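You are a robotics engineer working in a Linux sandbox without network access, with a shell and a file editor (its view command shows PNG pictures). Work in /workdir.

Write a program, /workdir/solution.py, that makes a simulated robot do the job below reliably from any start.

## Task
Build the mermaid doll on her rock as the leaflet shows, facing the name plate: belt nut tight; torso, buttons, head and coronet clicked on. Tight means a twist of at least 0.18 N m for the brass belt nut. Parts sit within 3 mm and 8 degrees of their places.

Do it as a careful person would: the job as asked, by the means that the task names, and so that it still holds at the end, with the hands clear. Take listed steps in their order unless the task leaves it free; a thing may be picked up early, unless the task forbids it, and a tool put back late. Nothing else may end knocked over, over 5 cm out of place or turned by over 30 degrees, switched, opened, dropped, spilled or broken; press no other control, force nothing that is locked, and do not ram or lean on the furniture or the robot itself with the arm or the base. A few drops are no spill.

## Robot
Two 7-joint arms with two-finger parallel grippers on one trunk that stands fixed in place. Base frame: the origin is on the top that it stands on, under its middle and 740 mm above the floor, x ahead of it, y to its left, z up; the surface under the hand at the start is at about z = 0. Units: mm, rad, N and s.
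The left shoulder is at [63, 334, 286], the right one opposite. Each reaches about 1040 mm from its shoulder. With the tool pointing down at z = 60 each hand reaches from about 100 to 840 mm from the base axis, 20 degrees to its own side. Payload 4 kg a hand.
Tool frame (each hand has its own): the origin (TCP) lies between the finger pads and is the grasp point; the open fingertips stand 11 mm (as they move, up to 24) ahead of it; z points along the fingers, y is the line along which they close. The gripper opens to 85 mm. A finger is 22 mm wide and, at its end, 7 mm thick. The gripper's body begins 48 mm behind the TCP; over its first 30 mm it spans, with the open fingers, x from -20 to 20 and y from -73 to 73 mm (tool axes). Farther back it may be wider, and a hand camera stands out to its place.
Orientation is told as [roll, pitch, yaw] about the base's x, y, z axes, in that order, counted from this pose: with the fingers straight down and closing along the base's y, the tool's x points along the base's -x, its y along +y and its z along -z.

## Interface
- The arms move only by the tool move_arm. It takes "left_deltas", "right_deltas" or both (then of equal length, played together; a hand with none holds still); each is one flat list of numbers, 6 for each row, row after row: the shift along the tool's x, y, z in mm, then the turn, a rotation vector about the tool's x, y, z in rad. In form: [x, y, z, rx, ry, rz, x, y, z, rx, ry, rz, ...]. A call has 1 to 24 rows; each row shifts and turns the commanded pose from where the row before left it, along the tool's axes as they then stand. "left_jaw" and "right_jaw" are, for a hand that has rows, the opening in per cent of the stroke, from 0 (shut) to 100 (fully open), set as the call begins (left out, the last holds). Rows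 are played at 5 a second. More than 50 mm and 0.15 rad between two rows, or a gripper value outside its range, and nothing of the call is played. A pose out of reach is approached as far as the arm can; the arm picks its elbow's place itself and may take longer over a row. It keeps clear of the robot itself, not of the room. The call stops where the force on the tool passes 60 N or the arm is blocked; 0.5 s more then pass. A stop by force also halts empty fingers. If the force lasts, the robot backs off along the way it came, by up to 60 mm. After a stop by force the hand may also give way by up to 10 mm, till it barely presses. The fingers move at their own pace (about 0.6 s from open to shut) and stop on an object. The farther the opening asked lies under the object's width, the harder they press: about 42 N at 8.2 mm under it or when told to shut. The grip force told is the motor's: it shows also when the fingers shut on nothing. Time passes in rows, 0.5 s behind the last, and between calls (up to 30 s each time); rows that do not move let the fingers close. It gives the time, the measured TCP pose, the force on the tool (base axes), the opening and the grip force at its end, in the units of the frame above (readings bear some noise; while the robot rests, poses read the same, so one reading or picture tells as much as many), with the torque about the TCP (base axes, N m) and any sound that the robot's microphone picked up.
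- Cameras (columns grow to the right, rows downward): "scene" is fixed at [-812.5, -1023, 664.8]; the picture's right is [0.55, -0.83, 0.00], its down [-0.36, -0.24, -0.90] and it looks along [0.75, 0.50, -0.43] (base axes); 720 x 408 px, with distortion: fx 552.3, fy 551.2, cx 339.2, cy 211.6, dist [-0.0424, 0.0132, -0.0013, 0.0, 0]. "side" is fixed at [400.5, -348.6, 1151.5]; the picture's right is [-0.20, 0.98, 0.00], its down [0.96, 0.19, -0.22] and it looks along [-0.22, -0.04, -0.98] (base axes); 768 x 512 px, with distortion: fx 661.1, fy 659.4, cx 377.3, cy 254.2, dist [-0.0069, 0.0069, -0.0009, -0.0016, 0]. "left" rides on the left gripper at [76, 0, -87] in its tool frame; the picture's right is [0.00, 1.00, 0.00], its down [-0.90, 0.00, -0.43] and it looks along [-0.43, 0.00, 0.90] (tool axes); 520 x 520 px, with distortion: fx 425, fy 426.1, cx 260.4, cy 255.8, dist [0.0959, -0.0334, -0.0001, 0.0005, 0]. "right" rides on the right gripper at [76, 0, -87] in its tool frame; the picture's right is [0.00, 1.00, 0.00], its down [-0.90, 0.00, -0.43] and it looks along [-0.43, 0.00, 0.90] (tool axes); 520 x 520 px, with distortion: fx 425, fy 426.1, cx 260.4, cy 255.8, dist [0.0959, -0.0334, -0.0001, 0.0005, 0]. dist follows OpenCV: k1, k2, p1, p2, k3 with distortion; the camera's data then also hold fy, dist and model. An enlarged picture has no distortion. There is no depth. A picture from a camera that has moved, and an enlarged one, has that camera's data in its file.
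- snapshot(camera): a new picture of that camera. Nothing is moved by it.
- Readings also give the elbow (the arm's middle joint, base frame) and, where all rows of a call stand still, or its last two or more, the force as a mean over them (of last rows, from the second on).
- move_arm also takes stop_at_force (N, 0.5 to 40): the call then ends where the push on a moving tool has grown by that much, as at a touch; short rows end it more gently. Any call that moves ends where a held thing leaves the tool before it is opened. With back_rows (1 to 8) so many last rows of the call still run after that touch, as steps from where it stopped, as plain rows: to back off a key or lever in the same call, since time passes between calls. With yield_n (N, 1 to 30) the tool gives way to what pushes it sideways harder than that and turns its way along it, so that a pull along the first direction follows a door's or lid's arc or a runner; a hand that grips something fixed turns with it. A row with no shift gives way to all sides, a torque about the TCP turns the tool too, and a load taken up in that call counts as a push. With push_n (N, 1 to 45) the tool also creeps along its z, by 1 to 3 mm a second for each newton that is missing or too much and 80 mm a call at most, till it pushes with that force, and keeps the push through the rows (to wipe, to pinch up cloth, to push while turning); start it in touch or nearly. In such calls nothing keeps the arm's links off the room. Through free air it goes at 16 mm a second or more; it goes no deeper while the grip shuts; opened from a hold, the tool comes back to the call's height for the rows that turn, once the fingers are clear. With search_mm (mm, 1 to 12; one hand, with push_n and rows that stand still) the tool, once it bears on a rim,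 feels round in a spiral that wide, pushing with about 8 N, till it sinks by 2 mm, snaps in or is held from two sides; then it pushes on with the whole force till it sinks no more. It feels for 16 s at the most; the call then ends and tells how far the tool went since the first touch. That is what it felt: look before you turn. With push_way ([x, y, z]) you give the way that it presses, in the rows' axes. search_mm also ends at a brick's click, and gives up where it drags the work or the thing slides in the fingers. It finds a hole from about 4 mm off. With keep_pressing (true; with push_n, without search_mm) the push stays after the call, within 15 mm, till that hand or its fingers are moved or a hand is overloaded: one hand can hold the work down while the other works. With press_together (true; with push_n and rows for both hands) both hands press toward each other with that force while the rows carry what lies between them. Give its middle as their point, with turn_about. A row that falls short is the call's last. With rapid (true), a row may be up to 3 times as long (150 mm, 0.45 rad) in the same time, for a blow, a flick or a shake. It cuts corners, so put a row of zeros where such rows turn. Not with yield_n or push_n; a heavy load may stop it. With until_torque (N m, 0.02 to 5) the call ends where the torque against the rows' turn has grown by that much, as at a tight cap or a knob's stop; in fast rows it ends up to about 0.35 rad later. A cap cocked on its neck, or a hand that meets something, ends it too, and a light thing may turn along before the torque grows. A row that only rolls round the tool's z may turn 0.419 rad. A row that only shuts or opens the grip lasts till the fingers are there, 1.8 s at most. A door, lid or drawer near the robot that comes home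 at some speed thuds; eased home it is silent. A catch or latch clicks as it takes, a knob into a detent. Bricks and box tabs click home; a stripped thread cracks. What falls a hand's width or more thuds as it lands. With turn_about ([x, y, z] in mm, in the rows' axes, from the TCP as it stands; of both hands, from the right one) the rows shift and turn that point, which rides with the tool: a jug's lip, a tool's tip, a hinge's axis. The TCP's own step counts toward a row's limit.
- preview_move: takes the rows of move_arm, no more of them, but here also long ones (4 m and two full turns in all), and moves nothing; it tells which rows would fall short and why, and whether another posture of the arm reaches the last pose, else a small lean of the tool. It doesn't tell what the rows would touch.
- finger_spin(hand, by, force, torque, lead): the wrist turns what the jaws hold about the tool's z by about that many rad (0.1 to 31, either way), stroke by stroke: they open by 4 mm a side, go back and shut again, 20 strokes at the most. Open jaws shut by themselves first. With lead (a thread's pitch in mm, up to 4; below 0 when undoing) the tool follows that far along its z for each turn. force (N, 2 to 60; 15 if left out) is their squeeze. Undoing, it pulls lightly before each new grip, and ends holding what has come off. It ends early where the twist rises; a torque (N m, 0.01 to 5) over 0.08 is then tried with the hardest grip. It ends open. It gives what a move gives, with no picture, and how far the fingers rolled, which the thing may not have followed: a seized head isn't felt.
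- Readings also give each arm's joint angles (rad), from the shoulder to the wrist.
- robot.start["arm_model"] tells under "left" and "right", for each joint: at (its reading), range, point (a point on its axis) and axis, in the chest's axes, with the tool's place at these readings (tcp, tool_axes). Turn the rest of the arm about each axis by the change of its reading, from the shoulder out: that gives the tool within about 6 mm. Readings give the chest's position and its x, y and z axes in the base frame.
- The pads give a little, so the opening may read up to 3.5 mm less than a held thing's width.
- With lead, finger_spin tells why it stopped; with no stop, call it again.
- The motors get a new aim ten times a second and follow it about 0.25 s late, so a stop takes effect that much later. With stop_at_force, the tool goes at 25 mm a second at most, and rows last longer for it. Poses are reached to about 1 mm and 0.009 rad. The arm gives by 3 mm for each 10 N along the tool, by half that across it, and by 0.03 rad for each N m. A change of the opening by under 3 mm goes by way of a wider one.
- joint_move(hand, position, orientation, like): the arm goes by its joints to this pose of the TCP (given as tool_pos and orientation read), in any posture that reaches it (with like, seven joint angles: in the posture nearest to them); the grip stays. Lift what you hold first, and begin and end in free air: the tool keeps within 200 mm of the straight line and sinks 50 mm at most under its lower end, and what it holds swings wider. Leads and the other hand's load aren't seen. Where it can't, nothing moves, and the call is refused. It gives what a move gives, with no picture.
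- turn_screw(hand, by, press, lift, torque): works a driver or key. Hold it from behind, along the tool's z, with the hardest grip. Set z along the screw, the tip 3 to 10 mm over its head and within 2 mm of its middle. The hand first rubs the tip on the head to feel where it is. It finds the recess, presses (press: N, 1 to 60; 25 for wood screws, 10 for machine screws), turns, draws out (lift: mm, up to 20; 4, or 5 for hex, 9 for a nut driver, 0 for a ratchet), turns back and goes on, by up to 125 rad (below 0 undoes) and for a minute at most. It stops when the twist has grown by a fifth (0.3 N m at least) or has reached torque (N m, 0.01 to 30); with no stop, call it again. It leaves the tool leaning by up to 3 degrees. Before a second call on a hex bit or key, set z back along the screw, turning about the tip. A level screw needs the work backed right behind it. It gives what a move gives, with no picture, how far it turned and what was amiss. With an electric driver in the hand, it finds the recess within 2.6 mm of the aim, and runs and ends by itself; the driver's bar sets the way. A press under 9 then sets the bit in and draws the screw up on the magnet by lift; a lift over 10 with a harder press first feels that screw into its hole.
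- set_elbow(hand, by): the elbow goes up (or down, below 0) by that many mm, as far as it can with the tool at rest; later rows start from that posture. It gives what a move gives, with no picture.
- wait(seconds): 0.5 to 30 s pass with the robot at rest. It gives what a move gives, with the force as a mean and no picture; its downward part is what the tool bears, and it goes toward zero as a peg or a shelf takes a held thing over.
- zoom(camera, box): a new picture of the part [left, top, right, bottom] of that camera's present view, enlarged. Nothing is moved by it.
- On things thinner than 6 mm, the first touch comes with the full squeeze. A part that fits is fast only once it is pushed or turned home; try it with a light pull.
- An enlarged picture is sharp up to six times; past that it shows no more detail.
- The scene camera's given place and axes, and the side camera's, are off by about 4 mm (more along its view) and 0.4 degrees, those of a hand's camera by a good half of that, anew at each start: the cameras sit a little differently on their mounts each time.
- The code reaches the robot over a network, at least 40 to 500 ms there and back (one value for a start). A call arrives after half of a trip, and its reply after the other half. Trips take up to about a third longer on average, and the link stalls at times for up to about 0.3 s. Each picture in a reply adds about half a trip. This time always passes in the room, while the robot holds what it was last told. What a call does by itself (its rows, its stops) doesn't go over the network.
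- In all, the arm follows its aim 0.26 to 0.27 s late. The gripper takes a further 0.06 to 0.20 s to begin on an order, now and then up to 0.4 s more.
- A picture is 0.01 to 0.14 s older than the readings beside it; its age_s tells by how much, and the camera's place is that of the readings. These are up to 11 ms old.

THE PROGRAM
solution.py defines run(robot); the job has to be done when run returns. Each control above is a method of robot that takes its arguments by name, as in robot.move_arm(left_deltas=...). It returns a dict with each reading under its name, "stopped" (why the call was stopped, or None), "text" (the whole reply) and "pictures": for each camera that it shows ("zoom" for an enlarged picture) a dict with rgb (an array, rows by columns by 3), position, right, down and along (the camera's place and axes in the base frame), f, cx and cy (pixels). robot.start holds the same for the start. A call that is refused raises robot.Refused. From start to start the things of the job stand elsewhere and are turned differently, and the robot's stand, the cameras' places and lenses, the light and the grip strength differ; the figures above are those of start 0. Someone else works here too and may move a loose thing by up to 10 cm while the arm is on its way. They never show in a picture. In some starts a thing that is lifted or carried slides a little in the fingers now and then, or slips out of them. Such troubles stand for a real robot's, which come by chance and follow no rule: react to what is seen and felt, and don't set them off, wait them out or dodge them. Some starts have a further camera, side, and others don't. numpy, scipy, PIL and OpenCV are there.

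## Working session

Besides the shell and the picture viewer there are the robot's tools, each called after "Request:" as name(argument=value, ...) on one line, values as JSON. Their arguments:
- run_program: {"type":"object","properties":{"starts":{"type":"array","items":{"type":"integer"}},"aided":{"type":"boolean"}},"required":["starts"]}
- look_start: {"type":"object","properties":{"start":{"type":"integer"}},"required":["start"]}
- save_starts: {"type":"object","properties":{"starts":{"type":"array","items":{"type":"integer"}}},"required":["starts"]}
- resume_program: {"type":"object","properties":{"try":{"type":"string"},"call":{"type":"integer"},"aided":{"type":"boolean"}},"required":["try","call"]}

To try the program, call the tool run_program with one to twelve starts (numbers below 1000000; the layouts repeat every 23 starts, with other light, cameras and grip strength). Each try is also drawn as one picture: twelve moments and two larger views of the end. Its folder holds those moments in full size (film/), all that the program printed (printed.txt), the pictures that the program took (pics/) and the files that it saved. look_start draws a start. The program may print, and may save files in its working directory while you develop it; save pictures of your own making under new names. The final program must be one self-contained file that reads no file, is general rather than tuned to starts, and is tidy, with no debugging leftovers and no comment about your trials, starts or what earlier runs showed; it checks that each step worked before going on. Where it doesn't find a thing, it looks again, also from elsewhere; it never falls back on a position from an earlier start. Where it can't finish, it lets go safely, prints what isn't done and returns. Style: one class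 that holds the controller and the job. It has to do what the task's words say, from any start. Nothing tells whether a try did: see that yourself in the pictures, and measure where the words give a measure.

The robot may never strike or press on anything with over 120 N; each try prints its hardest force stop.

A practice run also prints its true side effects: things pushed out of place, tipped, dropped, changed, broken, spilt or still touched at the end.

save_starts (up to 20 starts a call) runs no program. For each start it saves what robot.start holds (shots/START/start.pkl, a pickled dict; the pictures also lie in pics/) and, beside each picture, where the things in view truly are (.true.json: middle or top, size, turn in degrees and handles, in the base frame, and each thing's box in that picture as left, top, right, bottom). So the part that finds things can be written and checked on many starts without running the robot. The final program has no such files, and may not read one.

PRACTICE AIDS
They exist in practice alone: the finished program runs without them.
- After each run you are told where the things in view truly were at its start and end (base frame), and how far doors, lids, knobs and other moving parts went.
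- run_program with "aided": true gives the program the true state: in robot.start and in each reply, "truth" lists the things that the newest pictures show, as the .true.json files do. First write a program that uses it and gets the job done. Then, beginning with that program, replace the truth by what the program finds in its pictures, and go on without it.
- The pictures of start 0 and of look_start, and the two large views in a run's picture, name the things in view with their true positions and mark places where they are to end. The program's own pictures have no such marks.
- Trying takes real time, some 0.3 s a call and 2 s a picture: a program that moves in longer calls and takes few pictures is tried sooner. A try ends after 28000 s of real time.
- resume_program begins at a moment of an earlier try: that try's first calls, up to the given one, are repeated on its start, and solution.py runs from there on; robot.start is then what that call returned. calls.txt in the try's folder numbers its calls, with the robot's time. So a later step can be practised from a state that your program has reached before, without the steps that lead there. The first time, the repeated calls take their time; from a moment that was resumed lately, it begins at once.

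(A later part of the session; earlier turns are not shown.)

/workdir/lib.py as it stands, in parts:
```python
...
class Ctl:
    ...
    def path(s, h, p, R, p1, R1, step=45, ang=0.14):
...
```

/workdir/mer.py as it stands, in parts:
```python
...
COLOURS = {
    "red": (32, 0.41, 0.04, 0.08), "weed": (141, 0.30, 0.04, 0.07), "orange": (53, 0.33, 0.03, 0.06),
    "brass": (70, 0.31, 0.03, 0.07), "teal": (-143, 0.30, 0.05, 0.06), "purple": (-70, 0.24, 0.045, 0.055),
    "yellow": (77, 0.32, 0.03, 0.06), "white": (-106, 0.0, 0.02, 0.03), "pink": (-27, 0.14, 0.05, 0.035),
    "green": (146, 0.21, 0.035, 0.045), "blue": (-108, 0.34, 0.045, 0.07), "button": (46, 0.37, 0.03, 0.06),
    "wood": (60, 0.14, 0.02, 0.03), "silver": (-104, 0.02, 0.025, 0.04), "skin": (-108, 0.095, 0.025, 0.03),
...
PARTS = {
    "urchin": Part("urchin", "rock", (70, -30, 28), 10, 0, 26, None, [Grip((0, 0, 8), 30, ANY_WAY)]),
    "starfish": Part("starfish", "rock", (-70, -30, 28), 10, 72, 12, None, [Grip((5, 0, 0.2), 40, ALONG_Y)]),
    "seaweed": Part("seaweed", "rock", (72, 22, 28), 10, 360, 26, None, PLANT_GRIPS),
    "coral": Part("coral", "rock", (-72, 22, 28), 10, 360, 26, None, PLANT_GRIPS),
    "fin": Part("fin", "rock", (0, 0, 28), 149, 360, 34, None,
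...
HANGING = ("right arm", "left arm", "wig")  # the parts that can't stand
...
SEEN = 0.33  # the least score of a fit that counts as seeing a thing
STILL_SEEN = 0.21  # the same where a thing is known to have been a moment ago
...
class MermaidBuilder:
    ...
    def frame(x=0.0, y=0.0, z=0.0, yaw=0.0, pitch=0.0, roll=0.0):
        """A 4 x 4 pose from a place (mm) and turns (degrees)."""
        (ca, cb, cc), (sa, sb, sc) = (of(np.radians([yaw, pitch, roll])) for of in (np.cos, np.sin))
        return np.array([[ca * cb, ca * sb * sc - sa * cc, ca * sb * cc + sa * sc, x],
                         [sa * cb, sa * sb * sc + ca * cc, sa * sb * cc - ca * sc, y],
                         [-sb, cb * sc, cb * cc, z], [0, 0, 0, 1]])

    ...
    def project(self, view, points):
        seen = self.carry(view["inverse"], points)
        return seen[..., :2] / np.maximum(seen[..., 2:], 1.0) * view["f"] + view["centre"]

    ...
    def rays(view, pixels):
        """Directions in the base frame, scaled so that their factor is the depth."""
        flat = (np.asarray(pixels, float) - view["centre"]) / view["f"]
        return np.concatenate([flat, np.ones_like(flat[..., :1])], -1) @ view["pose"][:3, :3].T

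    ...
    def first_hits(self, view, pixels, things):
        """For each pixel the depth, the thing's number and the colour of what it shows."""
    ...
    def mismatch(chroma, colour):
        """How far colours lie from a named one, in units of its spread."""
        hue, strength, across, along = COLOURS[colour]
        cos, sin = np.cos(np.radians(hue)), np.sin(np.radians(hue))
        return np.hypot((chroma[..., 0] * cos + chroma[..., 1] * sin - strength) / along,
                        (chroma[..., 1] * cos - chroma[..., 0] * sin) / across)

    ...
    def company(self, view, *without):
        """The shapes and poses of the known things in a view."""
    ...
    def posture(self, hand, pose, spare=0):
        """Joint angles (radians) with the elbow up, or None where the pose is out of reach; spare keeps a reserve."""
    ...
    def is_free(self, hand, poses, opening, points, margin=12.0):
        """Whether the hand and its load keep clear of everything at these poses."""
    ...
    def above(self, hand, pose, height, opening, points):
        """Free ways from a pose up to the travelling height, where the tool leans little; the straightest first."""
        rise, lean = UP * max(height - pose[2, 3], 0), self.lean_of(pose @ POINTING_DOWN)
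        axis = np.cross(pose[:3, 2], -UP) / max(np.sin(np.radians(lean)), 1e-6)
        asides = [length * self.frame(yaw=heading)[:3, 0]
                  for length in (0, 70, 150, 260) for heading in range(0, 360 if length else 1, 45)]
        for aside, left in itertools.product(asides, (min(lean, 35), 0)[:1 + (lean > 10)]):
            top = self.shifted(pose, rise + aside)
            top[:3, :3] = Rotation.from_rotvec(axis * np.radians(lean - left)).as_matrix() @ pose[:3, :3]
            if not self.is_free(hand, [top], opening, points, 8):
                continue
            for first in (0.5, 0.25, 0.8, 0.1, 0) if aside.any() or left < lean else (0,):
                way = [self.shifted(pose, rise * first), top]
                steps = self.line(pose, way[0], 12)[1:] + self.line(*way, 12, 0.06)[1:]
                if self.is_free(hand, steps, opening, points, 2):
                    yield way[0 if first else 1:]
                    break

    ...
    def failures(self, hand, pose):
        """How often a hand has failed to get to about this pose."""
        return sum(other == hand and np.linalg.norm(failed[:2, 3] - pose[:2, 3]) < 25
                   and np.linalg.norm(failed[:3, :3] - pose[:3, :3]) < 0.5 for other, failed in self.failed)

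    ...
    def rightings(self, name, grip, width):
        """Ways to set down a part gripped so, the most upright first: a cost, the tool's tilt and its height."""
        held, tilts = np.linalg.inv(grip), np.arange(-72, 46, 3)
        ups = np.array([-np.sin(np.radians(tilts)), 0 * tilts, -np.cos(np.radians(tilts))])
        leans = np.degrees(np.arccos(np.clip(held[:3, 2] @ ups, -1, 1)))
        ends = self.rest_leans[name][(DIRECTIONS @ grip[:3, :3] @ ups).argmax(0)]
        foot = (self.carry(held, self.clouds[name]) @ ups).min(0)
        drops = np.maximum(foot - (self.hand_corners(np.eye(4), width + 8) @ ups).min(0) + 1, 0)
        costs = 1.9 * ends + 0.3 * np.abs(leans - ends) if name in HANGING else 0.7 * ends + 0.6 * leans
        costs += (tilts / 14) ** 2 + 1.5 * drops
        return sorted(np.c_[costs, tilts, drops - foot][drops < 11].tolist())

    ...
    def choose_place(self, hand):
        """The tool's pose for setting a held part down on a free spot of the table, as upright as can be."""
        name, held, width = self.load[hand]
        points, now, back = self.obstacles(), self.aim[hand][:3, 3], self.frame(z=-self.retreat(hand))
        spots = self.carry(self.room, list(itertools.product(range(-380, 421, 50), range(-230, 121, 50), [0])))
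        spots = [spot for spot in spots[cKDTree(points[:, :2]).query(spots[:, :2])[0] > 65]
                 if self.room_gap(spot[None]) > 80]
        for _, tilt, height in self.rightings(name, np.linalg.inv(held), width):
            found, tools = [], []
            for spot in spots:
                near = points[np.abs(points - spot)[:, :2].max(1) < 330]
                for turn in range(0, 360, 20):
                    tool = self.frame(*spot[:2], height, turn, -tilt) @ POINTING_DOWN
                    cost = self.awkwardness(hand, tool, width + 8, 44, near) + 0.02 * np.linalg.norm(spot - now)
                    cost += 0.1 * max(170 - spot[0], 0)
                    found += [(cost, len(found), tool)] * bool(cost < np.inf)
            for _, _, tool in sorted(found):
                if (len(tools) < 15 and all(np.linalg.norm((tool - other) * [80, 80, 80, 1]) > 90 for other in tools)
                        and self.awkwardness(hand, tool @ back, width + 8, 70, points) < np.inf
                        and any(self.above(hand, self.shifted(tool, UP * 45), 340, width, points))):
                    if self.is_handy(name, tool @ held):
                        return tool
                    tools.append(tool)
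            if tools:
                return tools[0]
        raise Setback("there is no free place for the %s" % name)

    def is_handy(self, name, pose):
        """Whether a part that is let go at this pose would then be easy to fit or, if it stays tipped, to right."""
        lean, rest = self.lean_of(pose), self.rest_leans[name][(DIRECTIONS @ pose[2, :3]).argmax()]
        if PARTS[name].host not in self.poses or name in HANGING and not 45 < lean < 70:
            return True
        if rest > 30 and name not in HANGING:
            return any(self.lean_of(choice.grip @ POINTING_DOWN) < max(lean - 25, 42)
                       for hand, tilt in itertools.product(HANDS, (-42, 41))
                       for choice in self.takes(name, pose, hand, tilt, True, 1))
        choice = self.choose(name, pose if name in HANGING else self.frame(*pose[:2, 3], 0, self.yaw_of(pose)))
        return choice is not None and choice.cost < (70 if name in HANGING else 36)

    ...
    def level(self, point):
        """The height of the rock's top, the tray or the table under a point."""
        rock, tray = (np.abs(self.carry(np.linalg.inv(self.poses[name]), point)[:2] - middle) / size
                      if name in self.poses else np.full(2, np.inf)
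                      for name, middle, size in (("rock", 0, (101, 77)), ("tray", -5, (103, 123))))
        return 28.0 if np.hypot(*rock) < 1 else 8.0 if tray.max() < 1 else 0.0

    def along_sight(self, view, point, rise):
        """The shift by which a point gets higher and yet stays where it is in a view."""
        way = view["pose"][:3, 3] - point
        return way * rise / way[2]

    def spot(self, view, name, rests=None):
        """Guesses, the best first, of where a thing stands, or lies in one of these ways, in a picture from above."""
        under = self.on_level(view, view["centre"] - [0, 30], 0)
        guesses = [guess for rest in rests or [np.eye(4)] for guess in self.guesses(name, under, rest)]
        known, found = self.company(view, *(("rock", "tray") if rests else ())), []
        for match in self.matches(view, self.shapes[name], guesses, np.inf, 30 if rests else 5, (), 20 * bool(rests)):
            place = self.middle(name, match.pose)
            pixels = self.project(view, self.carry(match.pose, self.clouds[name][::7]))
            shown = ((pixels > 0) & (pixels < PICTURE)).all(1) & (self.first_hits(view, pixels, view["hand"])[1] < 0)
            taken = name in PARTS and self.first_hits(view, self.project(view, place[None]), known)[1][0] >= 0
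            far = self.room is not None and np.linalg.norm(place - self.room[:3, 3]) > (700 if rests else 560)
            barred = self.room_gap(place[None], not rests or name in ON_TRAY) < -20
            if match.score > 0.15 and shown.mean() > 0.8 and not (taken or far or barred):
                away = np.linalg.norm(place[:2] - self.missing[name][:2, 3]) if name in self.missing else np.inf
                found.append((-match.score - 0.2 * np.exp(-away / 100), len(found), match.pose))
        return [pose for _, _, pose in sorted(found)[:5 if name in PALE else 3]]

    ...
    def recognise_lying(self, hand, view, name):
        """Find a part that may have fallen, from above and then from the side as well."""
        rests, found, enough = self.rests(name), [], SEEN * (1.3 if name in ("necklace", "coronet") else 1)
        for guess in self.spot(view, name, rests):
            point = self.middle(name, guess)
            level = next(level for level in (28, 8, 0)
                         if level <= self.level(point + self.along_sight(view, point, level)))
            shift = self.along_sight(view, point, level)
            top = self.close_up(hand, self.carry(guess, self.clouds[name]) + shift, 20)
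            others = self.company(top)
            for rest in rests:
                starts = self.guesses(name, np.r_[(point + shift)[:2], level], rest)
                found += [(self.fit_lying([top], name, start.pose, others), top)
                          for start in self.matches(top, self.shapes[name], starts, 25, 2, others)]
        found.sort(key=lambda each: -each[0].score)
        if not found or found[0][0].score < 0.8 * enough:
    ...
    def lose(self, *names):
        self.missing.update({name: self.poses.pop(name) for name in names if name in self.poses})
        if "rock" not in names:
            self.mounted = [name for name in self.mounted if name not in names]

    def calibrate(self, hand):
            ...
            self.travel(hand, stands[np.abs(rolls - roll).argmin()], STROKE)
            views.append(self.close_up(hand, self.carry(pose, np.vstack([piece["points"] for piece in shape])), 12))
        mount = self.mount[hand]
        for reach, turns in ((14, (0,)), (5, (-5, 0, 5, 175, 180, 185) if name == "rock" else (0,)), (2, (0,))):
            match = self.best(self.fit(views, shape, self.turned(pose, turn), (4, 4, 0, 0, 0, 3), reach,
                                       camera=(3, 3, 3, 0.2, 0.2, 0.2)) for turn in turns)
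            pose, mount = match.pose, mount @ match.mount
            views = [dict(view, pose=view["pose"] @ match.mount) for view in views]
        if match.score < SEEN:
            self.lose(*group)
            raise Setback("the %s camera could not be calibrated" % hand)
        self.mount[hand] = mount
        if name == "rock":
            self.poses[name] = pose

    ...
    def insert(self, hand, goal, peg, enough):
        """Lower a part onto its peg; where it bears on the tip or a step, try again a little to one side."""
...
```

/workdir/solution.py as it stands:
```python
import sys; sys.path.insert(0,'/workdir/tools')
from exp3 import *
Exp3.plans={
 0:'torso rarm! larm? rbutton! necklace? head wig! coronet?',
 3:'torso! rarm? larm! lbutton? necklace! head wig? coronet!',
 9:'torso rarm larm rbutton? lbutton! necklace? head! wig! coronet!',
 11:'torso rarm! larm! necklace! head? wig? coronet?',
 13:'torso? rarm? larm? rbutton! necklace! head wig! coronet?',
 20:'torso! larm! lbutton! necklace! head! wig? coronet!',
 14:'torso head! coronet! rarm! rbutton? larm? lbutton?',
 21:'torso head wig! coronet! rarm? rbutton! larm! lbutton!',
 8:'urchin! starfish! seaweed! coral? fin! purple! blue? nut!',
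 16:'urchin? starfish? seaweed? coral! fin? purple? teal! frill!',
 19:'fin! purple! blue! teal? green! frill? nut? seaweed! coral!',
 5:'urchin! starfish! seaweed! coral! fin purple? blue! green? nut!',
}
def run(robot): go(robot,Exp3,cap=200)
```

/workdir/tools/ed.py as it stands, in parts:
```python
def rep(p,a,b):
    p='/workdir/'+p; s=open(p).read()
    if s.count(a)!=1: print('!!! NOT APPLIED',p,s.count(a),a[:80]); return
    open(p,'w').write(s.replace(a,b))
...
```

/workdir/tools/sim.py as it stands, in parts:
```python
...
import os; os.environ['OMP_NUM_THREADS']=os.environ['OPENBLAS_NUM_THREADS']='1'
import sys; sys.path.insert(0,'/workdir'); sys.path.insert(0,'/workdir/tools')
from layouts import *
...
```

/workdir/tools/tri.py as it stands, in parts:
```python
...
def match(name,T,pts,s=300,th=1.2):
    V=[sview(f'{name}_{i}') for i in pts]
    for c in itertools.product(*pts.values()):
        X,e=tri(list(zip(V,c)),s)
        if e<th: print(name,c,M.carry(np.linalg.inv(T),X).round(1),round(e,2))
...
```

```bash
cd /workdir; cat > /tmp/e.py <<'E'
import sys; sys.path.insert(0,'/workdir/tools')
from ed import *
rep('src/60_find.py','''            taken = name in PARTS and self.first_hits(view, self.project(view, place[None]), known)[1][0] >= 0
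''','''            behind = self.first_hits(view, self.project(view, place[None]), known)[2][0]
            taken = name in PARTS and behind and not (rests and self.stands_out(name, behind))
''')
rep('src/60_find.py','''    def spot(self, view''','''    def stands_out(self, name, colour):
        """Whether a part can't be mistaken for a thing of this colour."""
        if colour not in COLOURS:
            return False
        hue, strength = COLOURS[colour][:2]
        return self.mismatch(strength * self.frame(yaw=hue)[:2, 0], self.shapes[name][0]["colour"]) > 4.5

    def level_behind(self, view, point):
        """The height of the surface that a view shows behind a point: a low part, the rock, the tray or the table."""
        pixel = self.project(view, point[None])
        depth = self.first_hits(view, pixel, self.company(view, "rock", "tray"))[0][0]
        height = view["pose"][2, 3] + min(depth, 1e4) * self.rays(view, pixel)[0, 2]
        if 0 < height < 45:
            return height
        return next(level for level in (28, 8, 0) if level <= self.level(point + self.along_sight(view, point, level)))

    def spot(self, view''')
rep('src/60_find.py','''            level = next(level for level in (28, 8, 0)
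                         if level <= self.level(point + self.along_sight(view, point, level)))
''','''            level = self.level_behind(view, point)
''')
rep('src/70_job.py','''        if match.score < SEEN:
            self.lose(*doll)''','''        if match.score < (STILL_SEEN if self.setbacks > 1 else SEEN):
            self.lose(*doll)''')
rep('src/40_moves.py','''            if not self.is_free(hand, [top], opening, points, 8):''','''            if self.posture(hand, top, 0.6) is None or not self.is_free(hand, [top], opening, points, 8):''')
rep('src/50_plan.py','''        costs = 1.9 * ends + 0.3 * np.abs(leans - ends) if name in HANGING else 0.7 * ends + 0.6 * leans
''','''        if name == "wig":
            costs = np.maximum(ends - 90, 0) + 1.5 * np.abs(leans - ends)
        else:
            costs = 1.9 * ends + 0.3 * np.abs(leans - ends) if name in HANGING else 0.7 * ends + 0.6 * leans
''')
rep('src/50_plan.py','''                    found += [(cost, len(found), tool)] * bool(cost < np.inf)''','''                    if cost < np.inf and not self.failures(hand, tool):
                        found.append((cost, len(found), tool))''')
rep('src/50_plan.py','''or name in HANGING and not 45 < lean < 70:''','''or name.endswith("arm") and not 45 < lean < 70:''')
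E
python3 /tmp/e.py; python3 build.py; awk 'length>120' mer.py; cat tools/sim.py | cut -c1-260
```

```text
"""Kinematic stand-in for the robot with perfect sight: tests the planning of falls. usage: sim.py SEED0 SEED1 [part words]"""
import os; os.environ['OMP_NUM_THREADS']=os.environ['OPENBLAS_NUM_THREADS']='1'
import sys; sys.path.insert(0,'/workdir'); sys.path.insert(0,'/workdir/tools')
from layouts import *
import mer,time,traceback
np.set_printoptions(precision=0,suppress=True,linewidth=200)
G=MermaidBuilder(Fake); HULL={}
def com(name):
    per=0 if name=='head' else PARTS[name].period; return G.clouds[name].mean(0)*[bool(per),bool(per),1]
def settle(name,P):
    if name not in HULL:
        pts=np.vstack([p['points'] for p in G.shapes[name] if p['colour'] not in FACE]); HULL[name]=pts[ConvexHull(pts).vertices]-com(name)
    H=HULL[name]; R=P[:3,:3].copy(); c=G.carry(P,com(name))
    for step in (4,1,0.25):
        D=np.array([Rotation.from_rotvec(np.radians(step)*G.frame(yaw=h)[:3,0]).as_matrix() for h in range(0,360,15)])
        for _ in range(200):
            h=-((D@R)[:,2]@H.T).min(1)
            if h.min()>=-(H@R[2]).min()-1e-4*step: break
            R=D[h.argmin()]@R
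    Q=np.eye(4); Q[:3,:3]=R; Q[:3,3]=np.r_[c[:2],-(H@R[2]).min()]-R@com(name)
    return G.frame(*Q[:2,3],0,G.yaw_of(Q)) if G.lean_of(Q)<3 and name not in HANGING else Q
class Robot:
    class Refused(Exception): pass
    def __init__(s,true):
        s.true=true; s.held=None; s.target=None; s.open=dict.fromkeys(HANDS,85.); s.flags=[]; s.q={}; s.cmd={}; s.skip=set(); s.t=0
        for h in HANDS:
            side=1 if h=='left' else -1
            s.cmd[h]=G.frame(*SHOULDER[h][:2],430,side*105)@G.frame(270,yaw=180)@POINTING_DOWN; s.q[h]=G.posture(h,s.cmd[h])
        s.start=s.read()
    def read(s):
        r=dict(stopped=None,time=s.t,text='')
        for h in HANDS:
            r.update({h+'_tool_pos':s.cmd[h][:3,3],h+'_orientation':Rotation.from_matrix((s.cmd[h]@POINTING_DOWN)[:3,:3]).as_euler('xyz'),h+'_opening':s.open[h],h+'_wrist_force':[0,0,0],h+'_joint angles':s.q[h]})
        return r
    def flag(s,t,v=0):
        who=[f.name for f in traceback.extract_stack(limit=9) if f.name in dir(MermaidBuilder) and f.name not in('call','move','rise','check','jaws')][-2:]
        k=t+'@'+'>'.join(who)
        if not any(f.startswith(k) for f in s.flags): s.flags.append(k+':%.0f'%v)
    def check(s,h,T):
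        for n,P in s.true.items():
            if s.held and n==s.held[1] or np.linalg.norm(P[:2,3]-T[:2,3])>480: continue
            pts=G.carry(P,G.clouds[n]); g=G.hand_gap(T,s.open[h],pts)
            if g<-2.5 and n not in s.skip: s.flag('HIT '+n,g)
            if s.held and s.held[0]==h:
                L=G.carry(T@s.held[2],G.clouds[s.held[1]])
                if np.linalg.norm(L.mean(0)-s.m.seat(s.held[1])[:3,3]+0,axis=0)>0 and np.linalg.norm((T@s.held[2]-s.m.seat(s.held[1]))[:2,3])>4 and np.linalg.norm((T@s.held[2]-s.origin)[:3,3])>6 and (pts.max(0)>L.min(0)).all() and (pts.min(0)<L.max(0)).all():
                    loc=G.carry(np.linalg.inv(P),L); d=min((loc@p['planes'][:,:3].T+p['planes'][:,3]).max(1).min() for p in G.shapes[n] if not(p['colour']=='post' and s.held[1] in HANGING))
                    if d<-1.5: s.flag('LOADHIT '+n,d)
        C=G.hand_corners(T,s.open[h]); G.room=s.m.room
        if G.room_gap(C)<-2: s.flag('ROOM',G.room_gap(C))
        if C[:,2].min()<-2.5: s.flag('TABLE',C[:,2].min())
    def move_arm(s,**a):
        h='left' if 'left_deltas' in a else 'right'; rows=np.reshape(a[h+'_deltas'],(-1,6))
        assert 1<=len(rows)<=24 and np.linalg.norm(rows[:,:3],axis=1).max()<=50 and np.linalg.norm(rows[:,3:],axis=1).max()<=0.15
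        if h+'_jaw' in a:
            o=a[h+'_jaw']*0.85
            if s.held and s.held[0]==h:
                if o>s.open[h]+2: s.release(); s.open[h]=o
            elif s.target and o<s.target[1] and np.linalg.norm(G.carry(s.true[s.target[0]],G.clouds[s.target[0]])-s.cmd[h][:3,3],axis=1).min()<45:
                n=s.target[0]; s.held=(h,n,np.linalg.inv(s.cmd[h])@s.true[n]); s.open[h]=s.target[1]; s.origin=s.true[n]
            else: s.open[h]=o
        gone=0
        for row in rows:
            k=max(1,int((np.linalg.norm(row[:3])+300*np.linalg.norm(row[3:]))/14))
            for i in range(k):
                gone+=np.linalg.norm(row[:3])/k+300*np.linalg.norm(row[3:])/k
                if gone>5: gone=0; s.check(h,s.cmd[h]@G.twist(row*(i+1)/k))
            s.cmd[h]=s.cmd[h]@G.twist(row); q=G.posture(h,s.cmd[h]); s.t+=0.2
            if q is None: s.flag('UNREACH')
            else: s.q[h]=q
        s.check(h,s.cmd[h]); s.t+=1
        return s.read()
    def release(s):
        h,n,P=s.held; P=s.cmd[h]@P; s.held=None; seat=s.m.seat(n); s.skip={n}
        if np.linalg.norm((P-seat)[:2,3])<3 and G.lean_of(P)<3: s.true[n]=G.frame(*seat[:3,3],G.yaw_of(P))
        else: s.true[n]=settle(n,P)
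    def joint_move(s,hand,position,orientation,like):
        a,b=s.cmd[hand][:3,3],np.array(position); far=0
        for q in np.linspace(s.q[hand],like,14):
            T=G.chain(hand,q)[1]; s.check(hand,T); u=np.clip((T[:3,3]-a)@(b-a)/((b-a)@(b-a)+1e-9),0,1); far=max(far,np.linalg.norm(T[:3,3]-a-u*(b-a)))
        if far>200: s.flag('wide',far)
        s.q[hand]=np.array(like); s.cmd[hand]=G.twist(np.r_[position,Rotation.from_euler('xyz',orientation).as_rotvec()])@POINTING_DOWN; s.t+=6
        return s.read()
    def finger_spin(s,**a): return dict(s.read(),stopped='twist')
class Sim(MermaidBuilder):
    def __init__(s,robot):
        s.robot=robot; s.__dict__.update({k:v for k,v in MermaidBuilder.__dict__.items() if 0}); sh,cl=MermaidBuilder.shape,MermaidBuilder.cloud
        s.shape=lambda e:next((G.shapes[n] for n,x in SHAPES.items() if x is e),None) or sh(e); s.cloud=lambda p:next(G.clouds[n] for n in G.shapes if G.shapes[n] is p)
        s.toppling=lambda n:G.rest_leans[n]
        super().__init__(robot); robot.m=s; s.steps=[]; mer.print=lambda t:s.steps.append('!'+t[9:50])
    def snapshot(s,hand):
        C=s.aim[hand]@CAMERA; s.white[hand]=np.ones(3); s.steps.append('.')
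        return s.make_view(hand,dict(rgb=np.ones((520,520,3),np.uint8),cx=260,cy=256,f=425,position=C[:3,3],right=C[:3,0],down=C[:3,1],along=C[:3,2]))
    def recognise(s,hand,view,name):
        P=s.robot.true[name]; pts=s.carry(P,s.clouds[name][::7]); px=s.project(view,pts)
        shown=((px>0)&(px<PICTURE)).all(1)&(s.first_hits(view,px,view['hand'])[1]<0)
        taken=s.first_hits(view,s.project(view,s.middle(name,P)[None]),s.company(view,'rock','tray'))[1][0]>=0
        if shown.mean()>0.8 and not taken:
            s.go_and_see(hand,s.middle(name,P),230,(15,0,28,-12),name); s.poses[name]=P; s.robot.skip=set(); s.steps.append('<%.0f>'%s.lean_of(P))
    def examine(s,hand,name,guess,doubt,turns): return Match(s.robot.true[name],0.8,None),dict(tool=s.aim[hand])
    def see_load(s,hand,free=False): return dict(tool=s.aim[hand])
    def see_doll(s,*a): pass
    def see_peg(s,*a): pass
    def press(s,hand,name): s.fast.add(name)
    def inspect(s,name):
        s.go_and_see(s.hand,s.middle(name,s.seat(name)),190+0.6*PARTS[name].peg,(0,15,-12,-25)); s.poses[name]=s.robot.true[name]; s.robot.skip=set(); return 0,0
    def grasp(s,name,c,*a):
        s.robot.target=(name,c.width); s.steps.append('%s%s%.0f/%.0f'%('' if name==s.name else name[:4]+':',c.hand[0].upper(),np.degrees(np.arcsin(-(s.poses[name]@c.grip)[2,0]))+0.01,c.cost))
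        s.robot.skip={name}
        try: super().grasp(name,c,*a)
        finally: s.robot.target=None
    def set_down(s,hand): super().set_down(hand); s.steps.append('set')
    def slide(s,name):
        r=super().slide(name); s.steps+=['slid']*r; return r
    def put(s,hand): super().put(hand); s.steps.append('put%.0f'%s.lean_of(s.aim[hand]@POINTING_DOWN))
    def tighten(s): s.robot.skip={'nut'}; super().tighten()
    def rake(s,name):
        s.robot.skip={name}; P=s.poses[name]; r=super().rake(name)
        if r:
            Q=settle(name,s.shifted(P,(s.missing[name]-P)[:3,3]*1.6)); s.robot.true[name]=s.shifted(Q,UP*s.level(s.middle(name,Q))); s.steps.append('RAKE')
        return r
    def recover(s):
        s.lives-=1
        if s.lives<0: raise TimeoutError
        super().recover()
LAY={}
def case(seed,names=None,fall=True):
    rng=np.random.default_rng(seed); s=int(rng.integers(23)); order=list(PARTS); name=order[seed%20] if not names else names[seed%len(names)]
    if s not in LAY: LAY[s]=full_layout(G,s)
    R=Robot(None); M=Sim(R); M.poses=dict(LAY[s]); M.room=M.poses['rock']; M.name=name; M.lives=3
    if name not in M.poses: return
    for n in order[:order.index(name)]: M.poses[n]=M.seat(n); M.mounted.append(n); M.fitted.add(n); M.taken.add(n)
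    a,b=M.poses[name][:3,3],M.seat(name)[:3,3]; M.hand='right' if M.room[1,3]<0 else 'left'; R.true=dict(M.poses); where=''
    if fall:
        M.taken.add(name); M.lose(name); pts=M.obstacles(); rolls=PARTS[name].period in (0,30,45) or name=='head'
        while True:
            u=rng.uniform(0,1.05); p=a+(b-a)*u; M.missing[name]=M.frame(*p[:2],200); Q=np.eye(4); Q[:3,:3]=Rotation.random(random_state=rng).as_matrix(); Q=settle(name,Q)
            way=rng.normal(size=2)*(25+u*(110 if rolls and M.is_tipped(Q) and M.lean_of(Q)<150 else 35)); n=int(np.linalg.norm(way))+1; last=None
            for q in np.linspace(p[:2],p[:2]+way,n+1):
                P=M.shifted(Q,np.r_[q-M.carry(Q,com(name))[:2],0]); lev=M.level(np.r_[q,0]); P[2,3]+=lev
                if M.clearance(name,P,pts)>1.5: last=P; where={0:'table',8:'tray',28:'rock'}[lev]
                elif last is not None and lev>=M.level(M.middle(name,last)): break
            if last is not None:
                x,y,_=M.carry(np.linalg.inv(M.room),last[:3,3])
                if x<500 and y>-370: break
        R.true[name]=last; where+=' gap %.0f at %s'%(M.clearance(name,last,pts),M.carry(np.linalg.inv(M.room),last[:3,3])[:2])
    t=time.time()
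    try: ok=M.attempt(M.add,name)
    except TimeoutError: ok=False
    except Exception: ok=False; M.steps.append(traceback.format_exc()[-600:])
    print('%s %d L%d %s %s | %s | %s %.0fs'%('ok  ' if ok else 'FAIL',seed,s,name[:9],where,' '.join(M.steps),' '.join(R.flags),time.time()-t),flush=True)
    return M
if __name__=='__main__':
    a=sys.argv[1:]; fall=os.environ.get('FALL','1')=='1'
    for seed in (range(int(a[0]),int(a[1])) if ',' not in a[0] else map(int,a[0].strip(',').split(','))):
        case(seed,[n for n in PARTS if any(w in n for w in a[2:])],fall)
```

```bash
cd /workdir; ls; ls src; wc -l src/*.py mer.py; cat build.py; ls tools; ls /tmp/*.py
```

```text
__pycache__
build.py
dev.py
fallback_028.py
grid.py
lc
ld
le
lg
lib.py
mer.py
pics
runs
shots
solution.py
src
src_ctx10
src_ctx11
src_ctx5
src_ctx8
src_ctx9
start0
tools
00_head.py
01_robot.py
02_colours.py
03_shapes.py
04_parts.py
05_class.py
10_geometry.py
20_fit.py
25_look.py
30_room.py
40_moves.py
50_plan.py
60_find.py
70_job.py
    24 src/00_head.py
     9 src/01_robot.py
    16 src/02_colours.py
    67 src/03_shapes.py
    65 src/04_parts.py
    44 src/05_class.py
   119 src/10_geometry.py
   205 src/20_fit.py
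   111 src/25_look.py
   100 src/30_room.py
   210 src/40_moves.py
   256 src/50_plan.py
   312 src/60_find.py
   518 src/70_job.py
  2056 mer.py
  4112 total
import glob,sys
src=''.join(open(f).read() for f in sorted(glob.glob('/workdir/src/[0-9]*.py')))
open('/workdir/mer.py','w').write(src)
if len(sys.argv)>1: open('/workdir/solution.py','w').write(src)
__pycache__
carve.py
dbg_arm.py
dbg_route.py
devrun.py
ed.py
embed.py
endcue.py
exp.py
exp2.py
exp3.py
flipcheck.py
layouts.py
model0.py
models.pkl
mounts.pkl
nominal.py
offline.py
old9.py
postcheck.py
refine.py
refit.py
rests.py
sim.py
slips.py
stats.py
tri.py
vv.py
/tmp/a.py
/tmp/a2.py
/tmp/b.py
/tmp/ba.py
/tmp/c.py
/tmp/carve.py
/tmp/co.py
/tmp/d.py
/tmp/e.py
/tmp/e1.py
/tmp/e2.py
/tmp/e3.py
/tmp/e4.py
/tmp/fp.py
/tmp/grid.py
/tmp/k.py
/tmp/m.py
/tmp/r1.py
/tmp/r2.py
/tmp/r3.py
/tmp/r4.py
/tmp/sp.py
/tmp/sp2.py
/tmp/sp3.py
/tmp/t.py
/tmp/t1.py
/tmp/t2.py
/tmp/t3.py
/tmp/t4.py
/tmp/t5.py
/tmp/t6.py
/tmp/t7.py
/tmp/t8.py
/tmp/t9.py
/tmp/w.py
/tmp/wall.py
```

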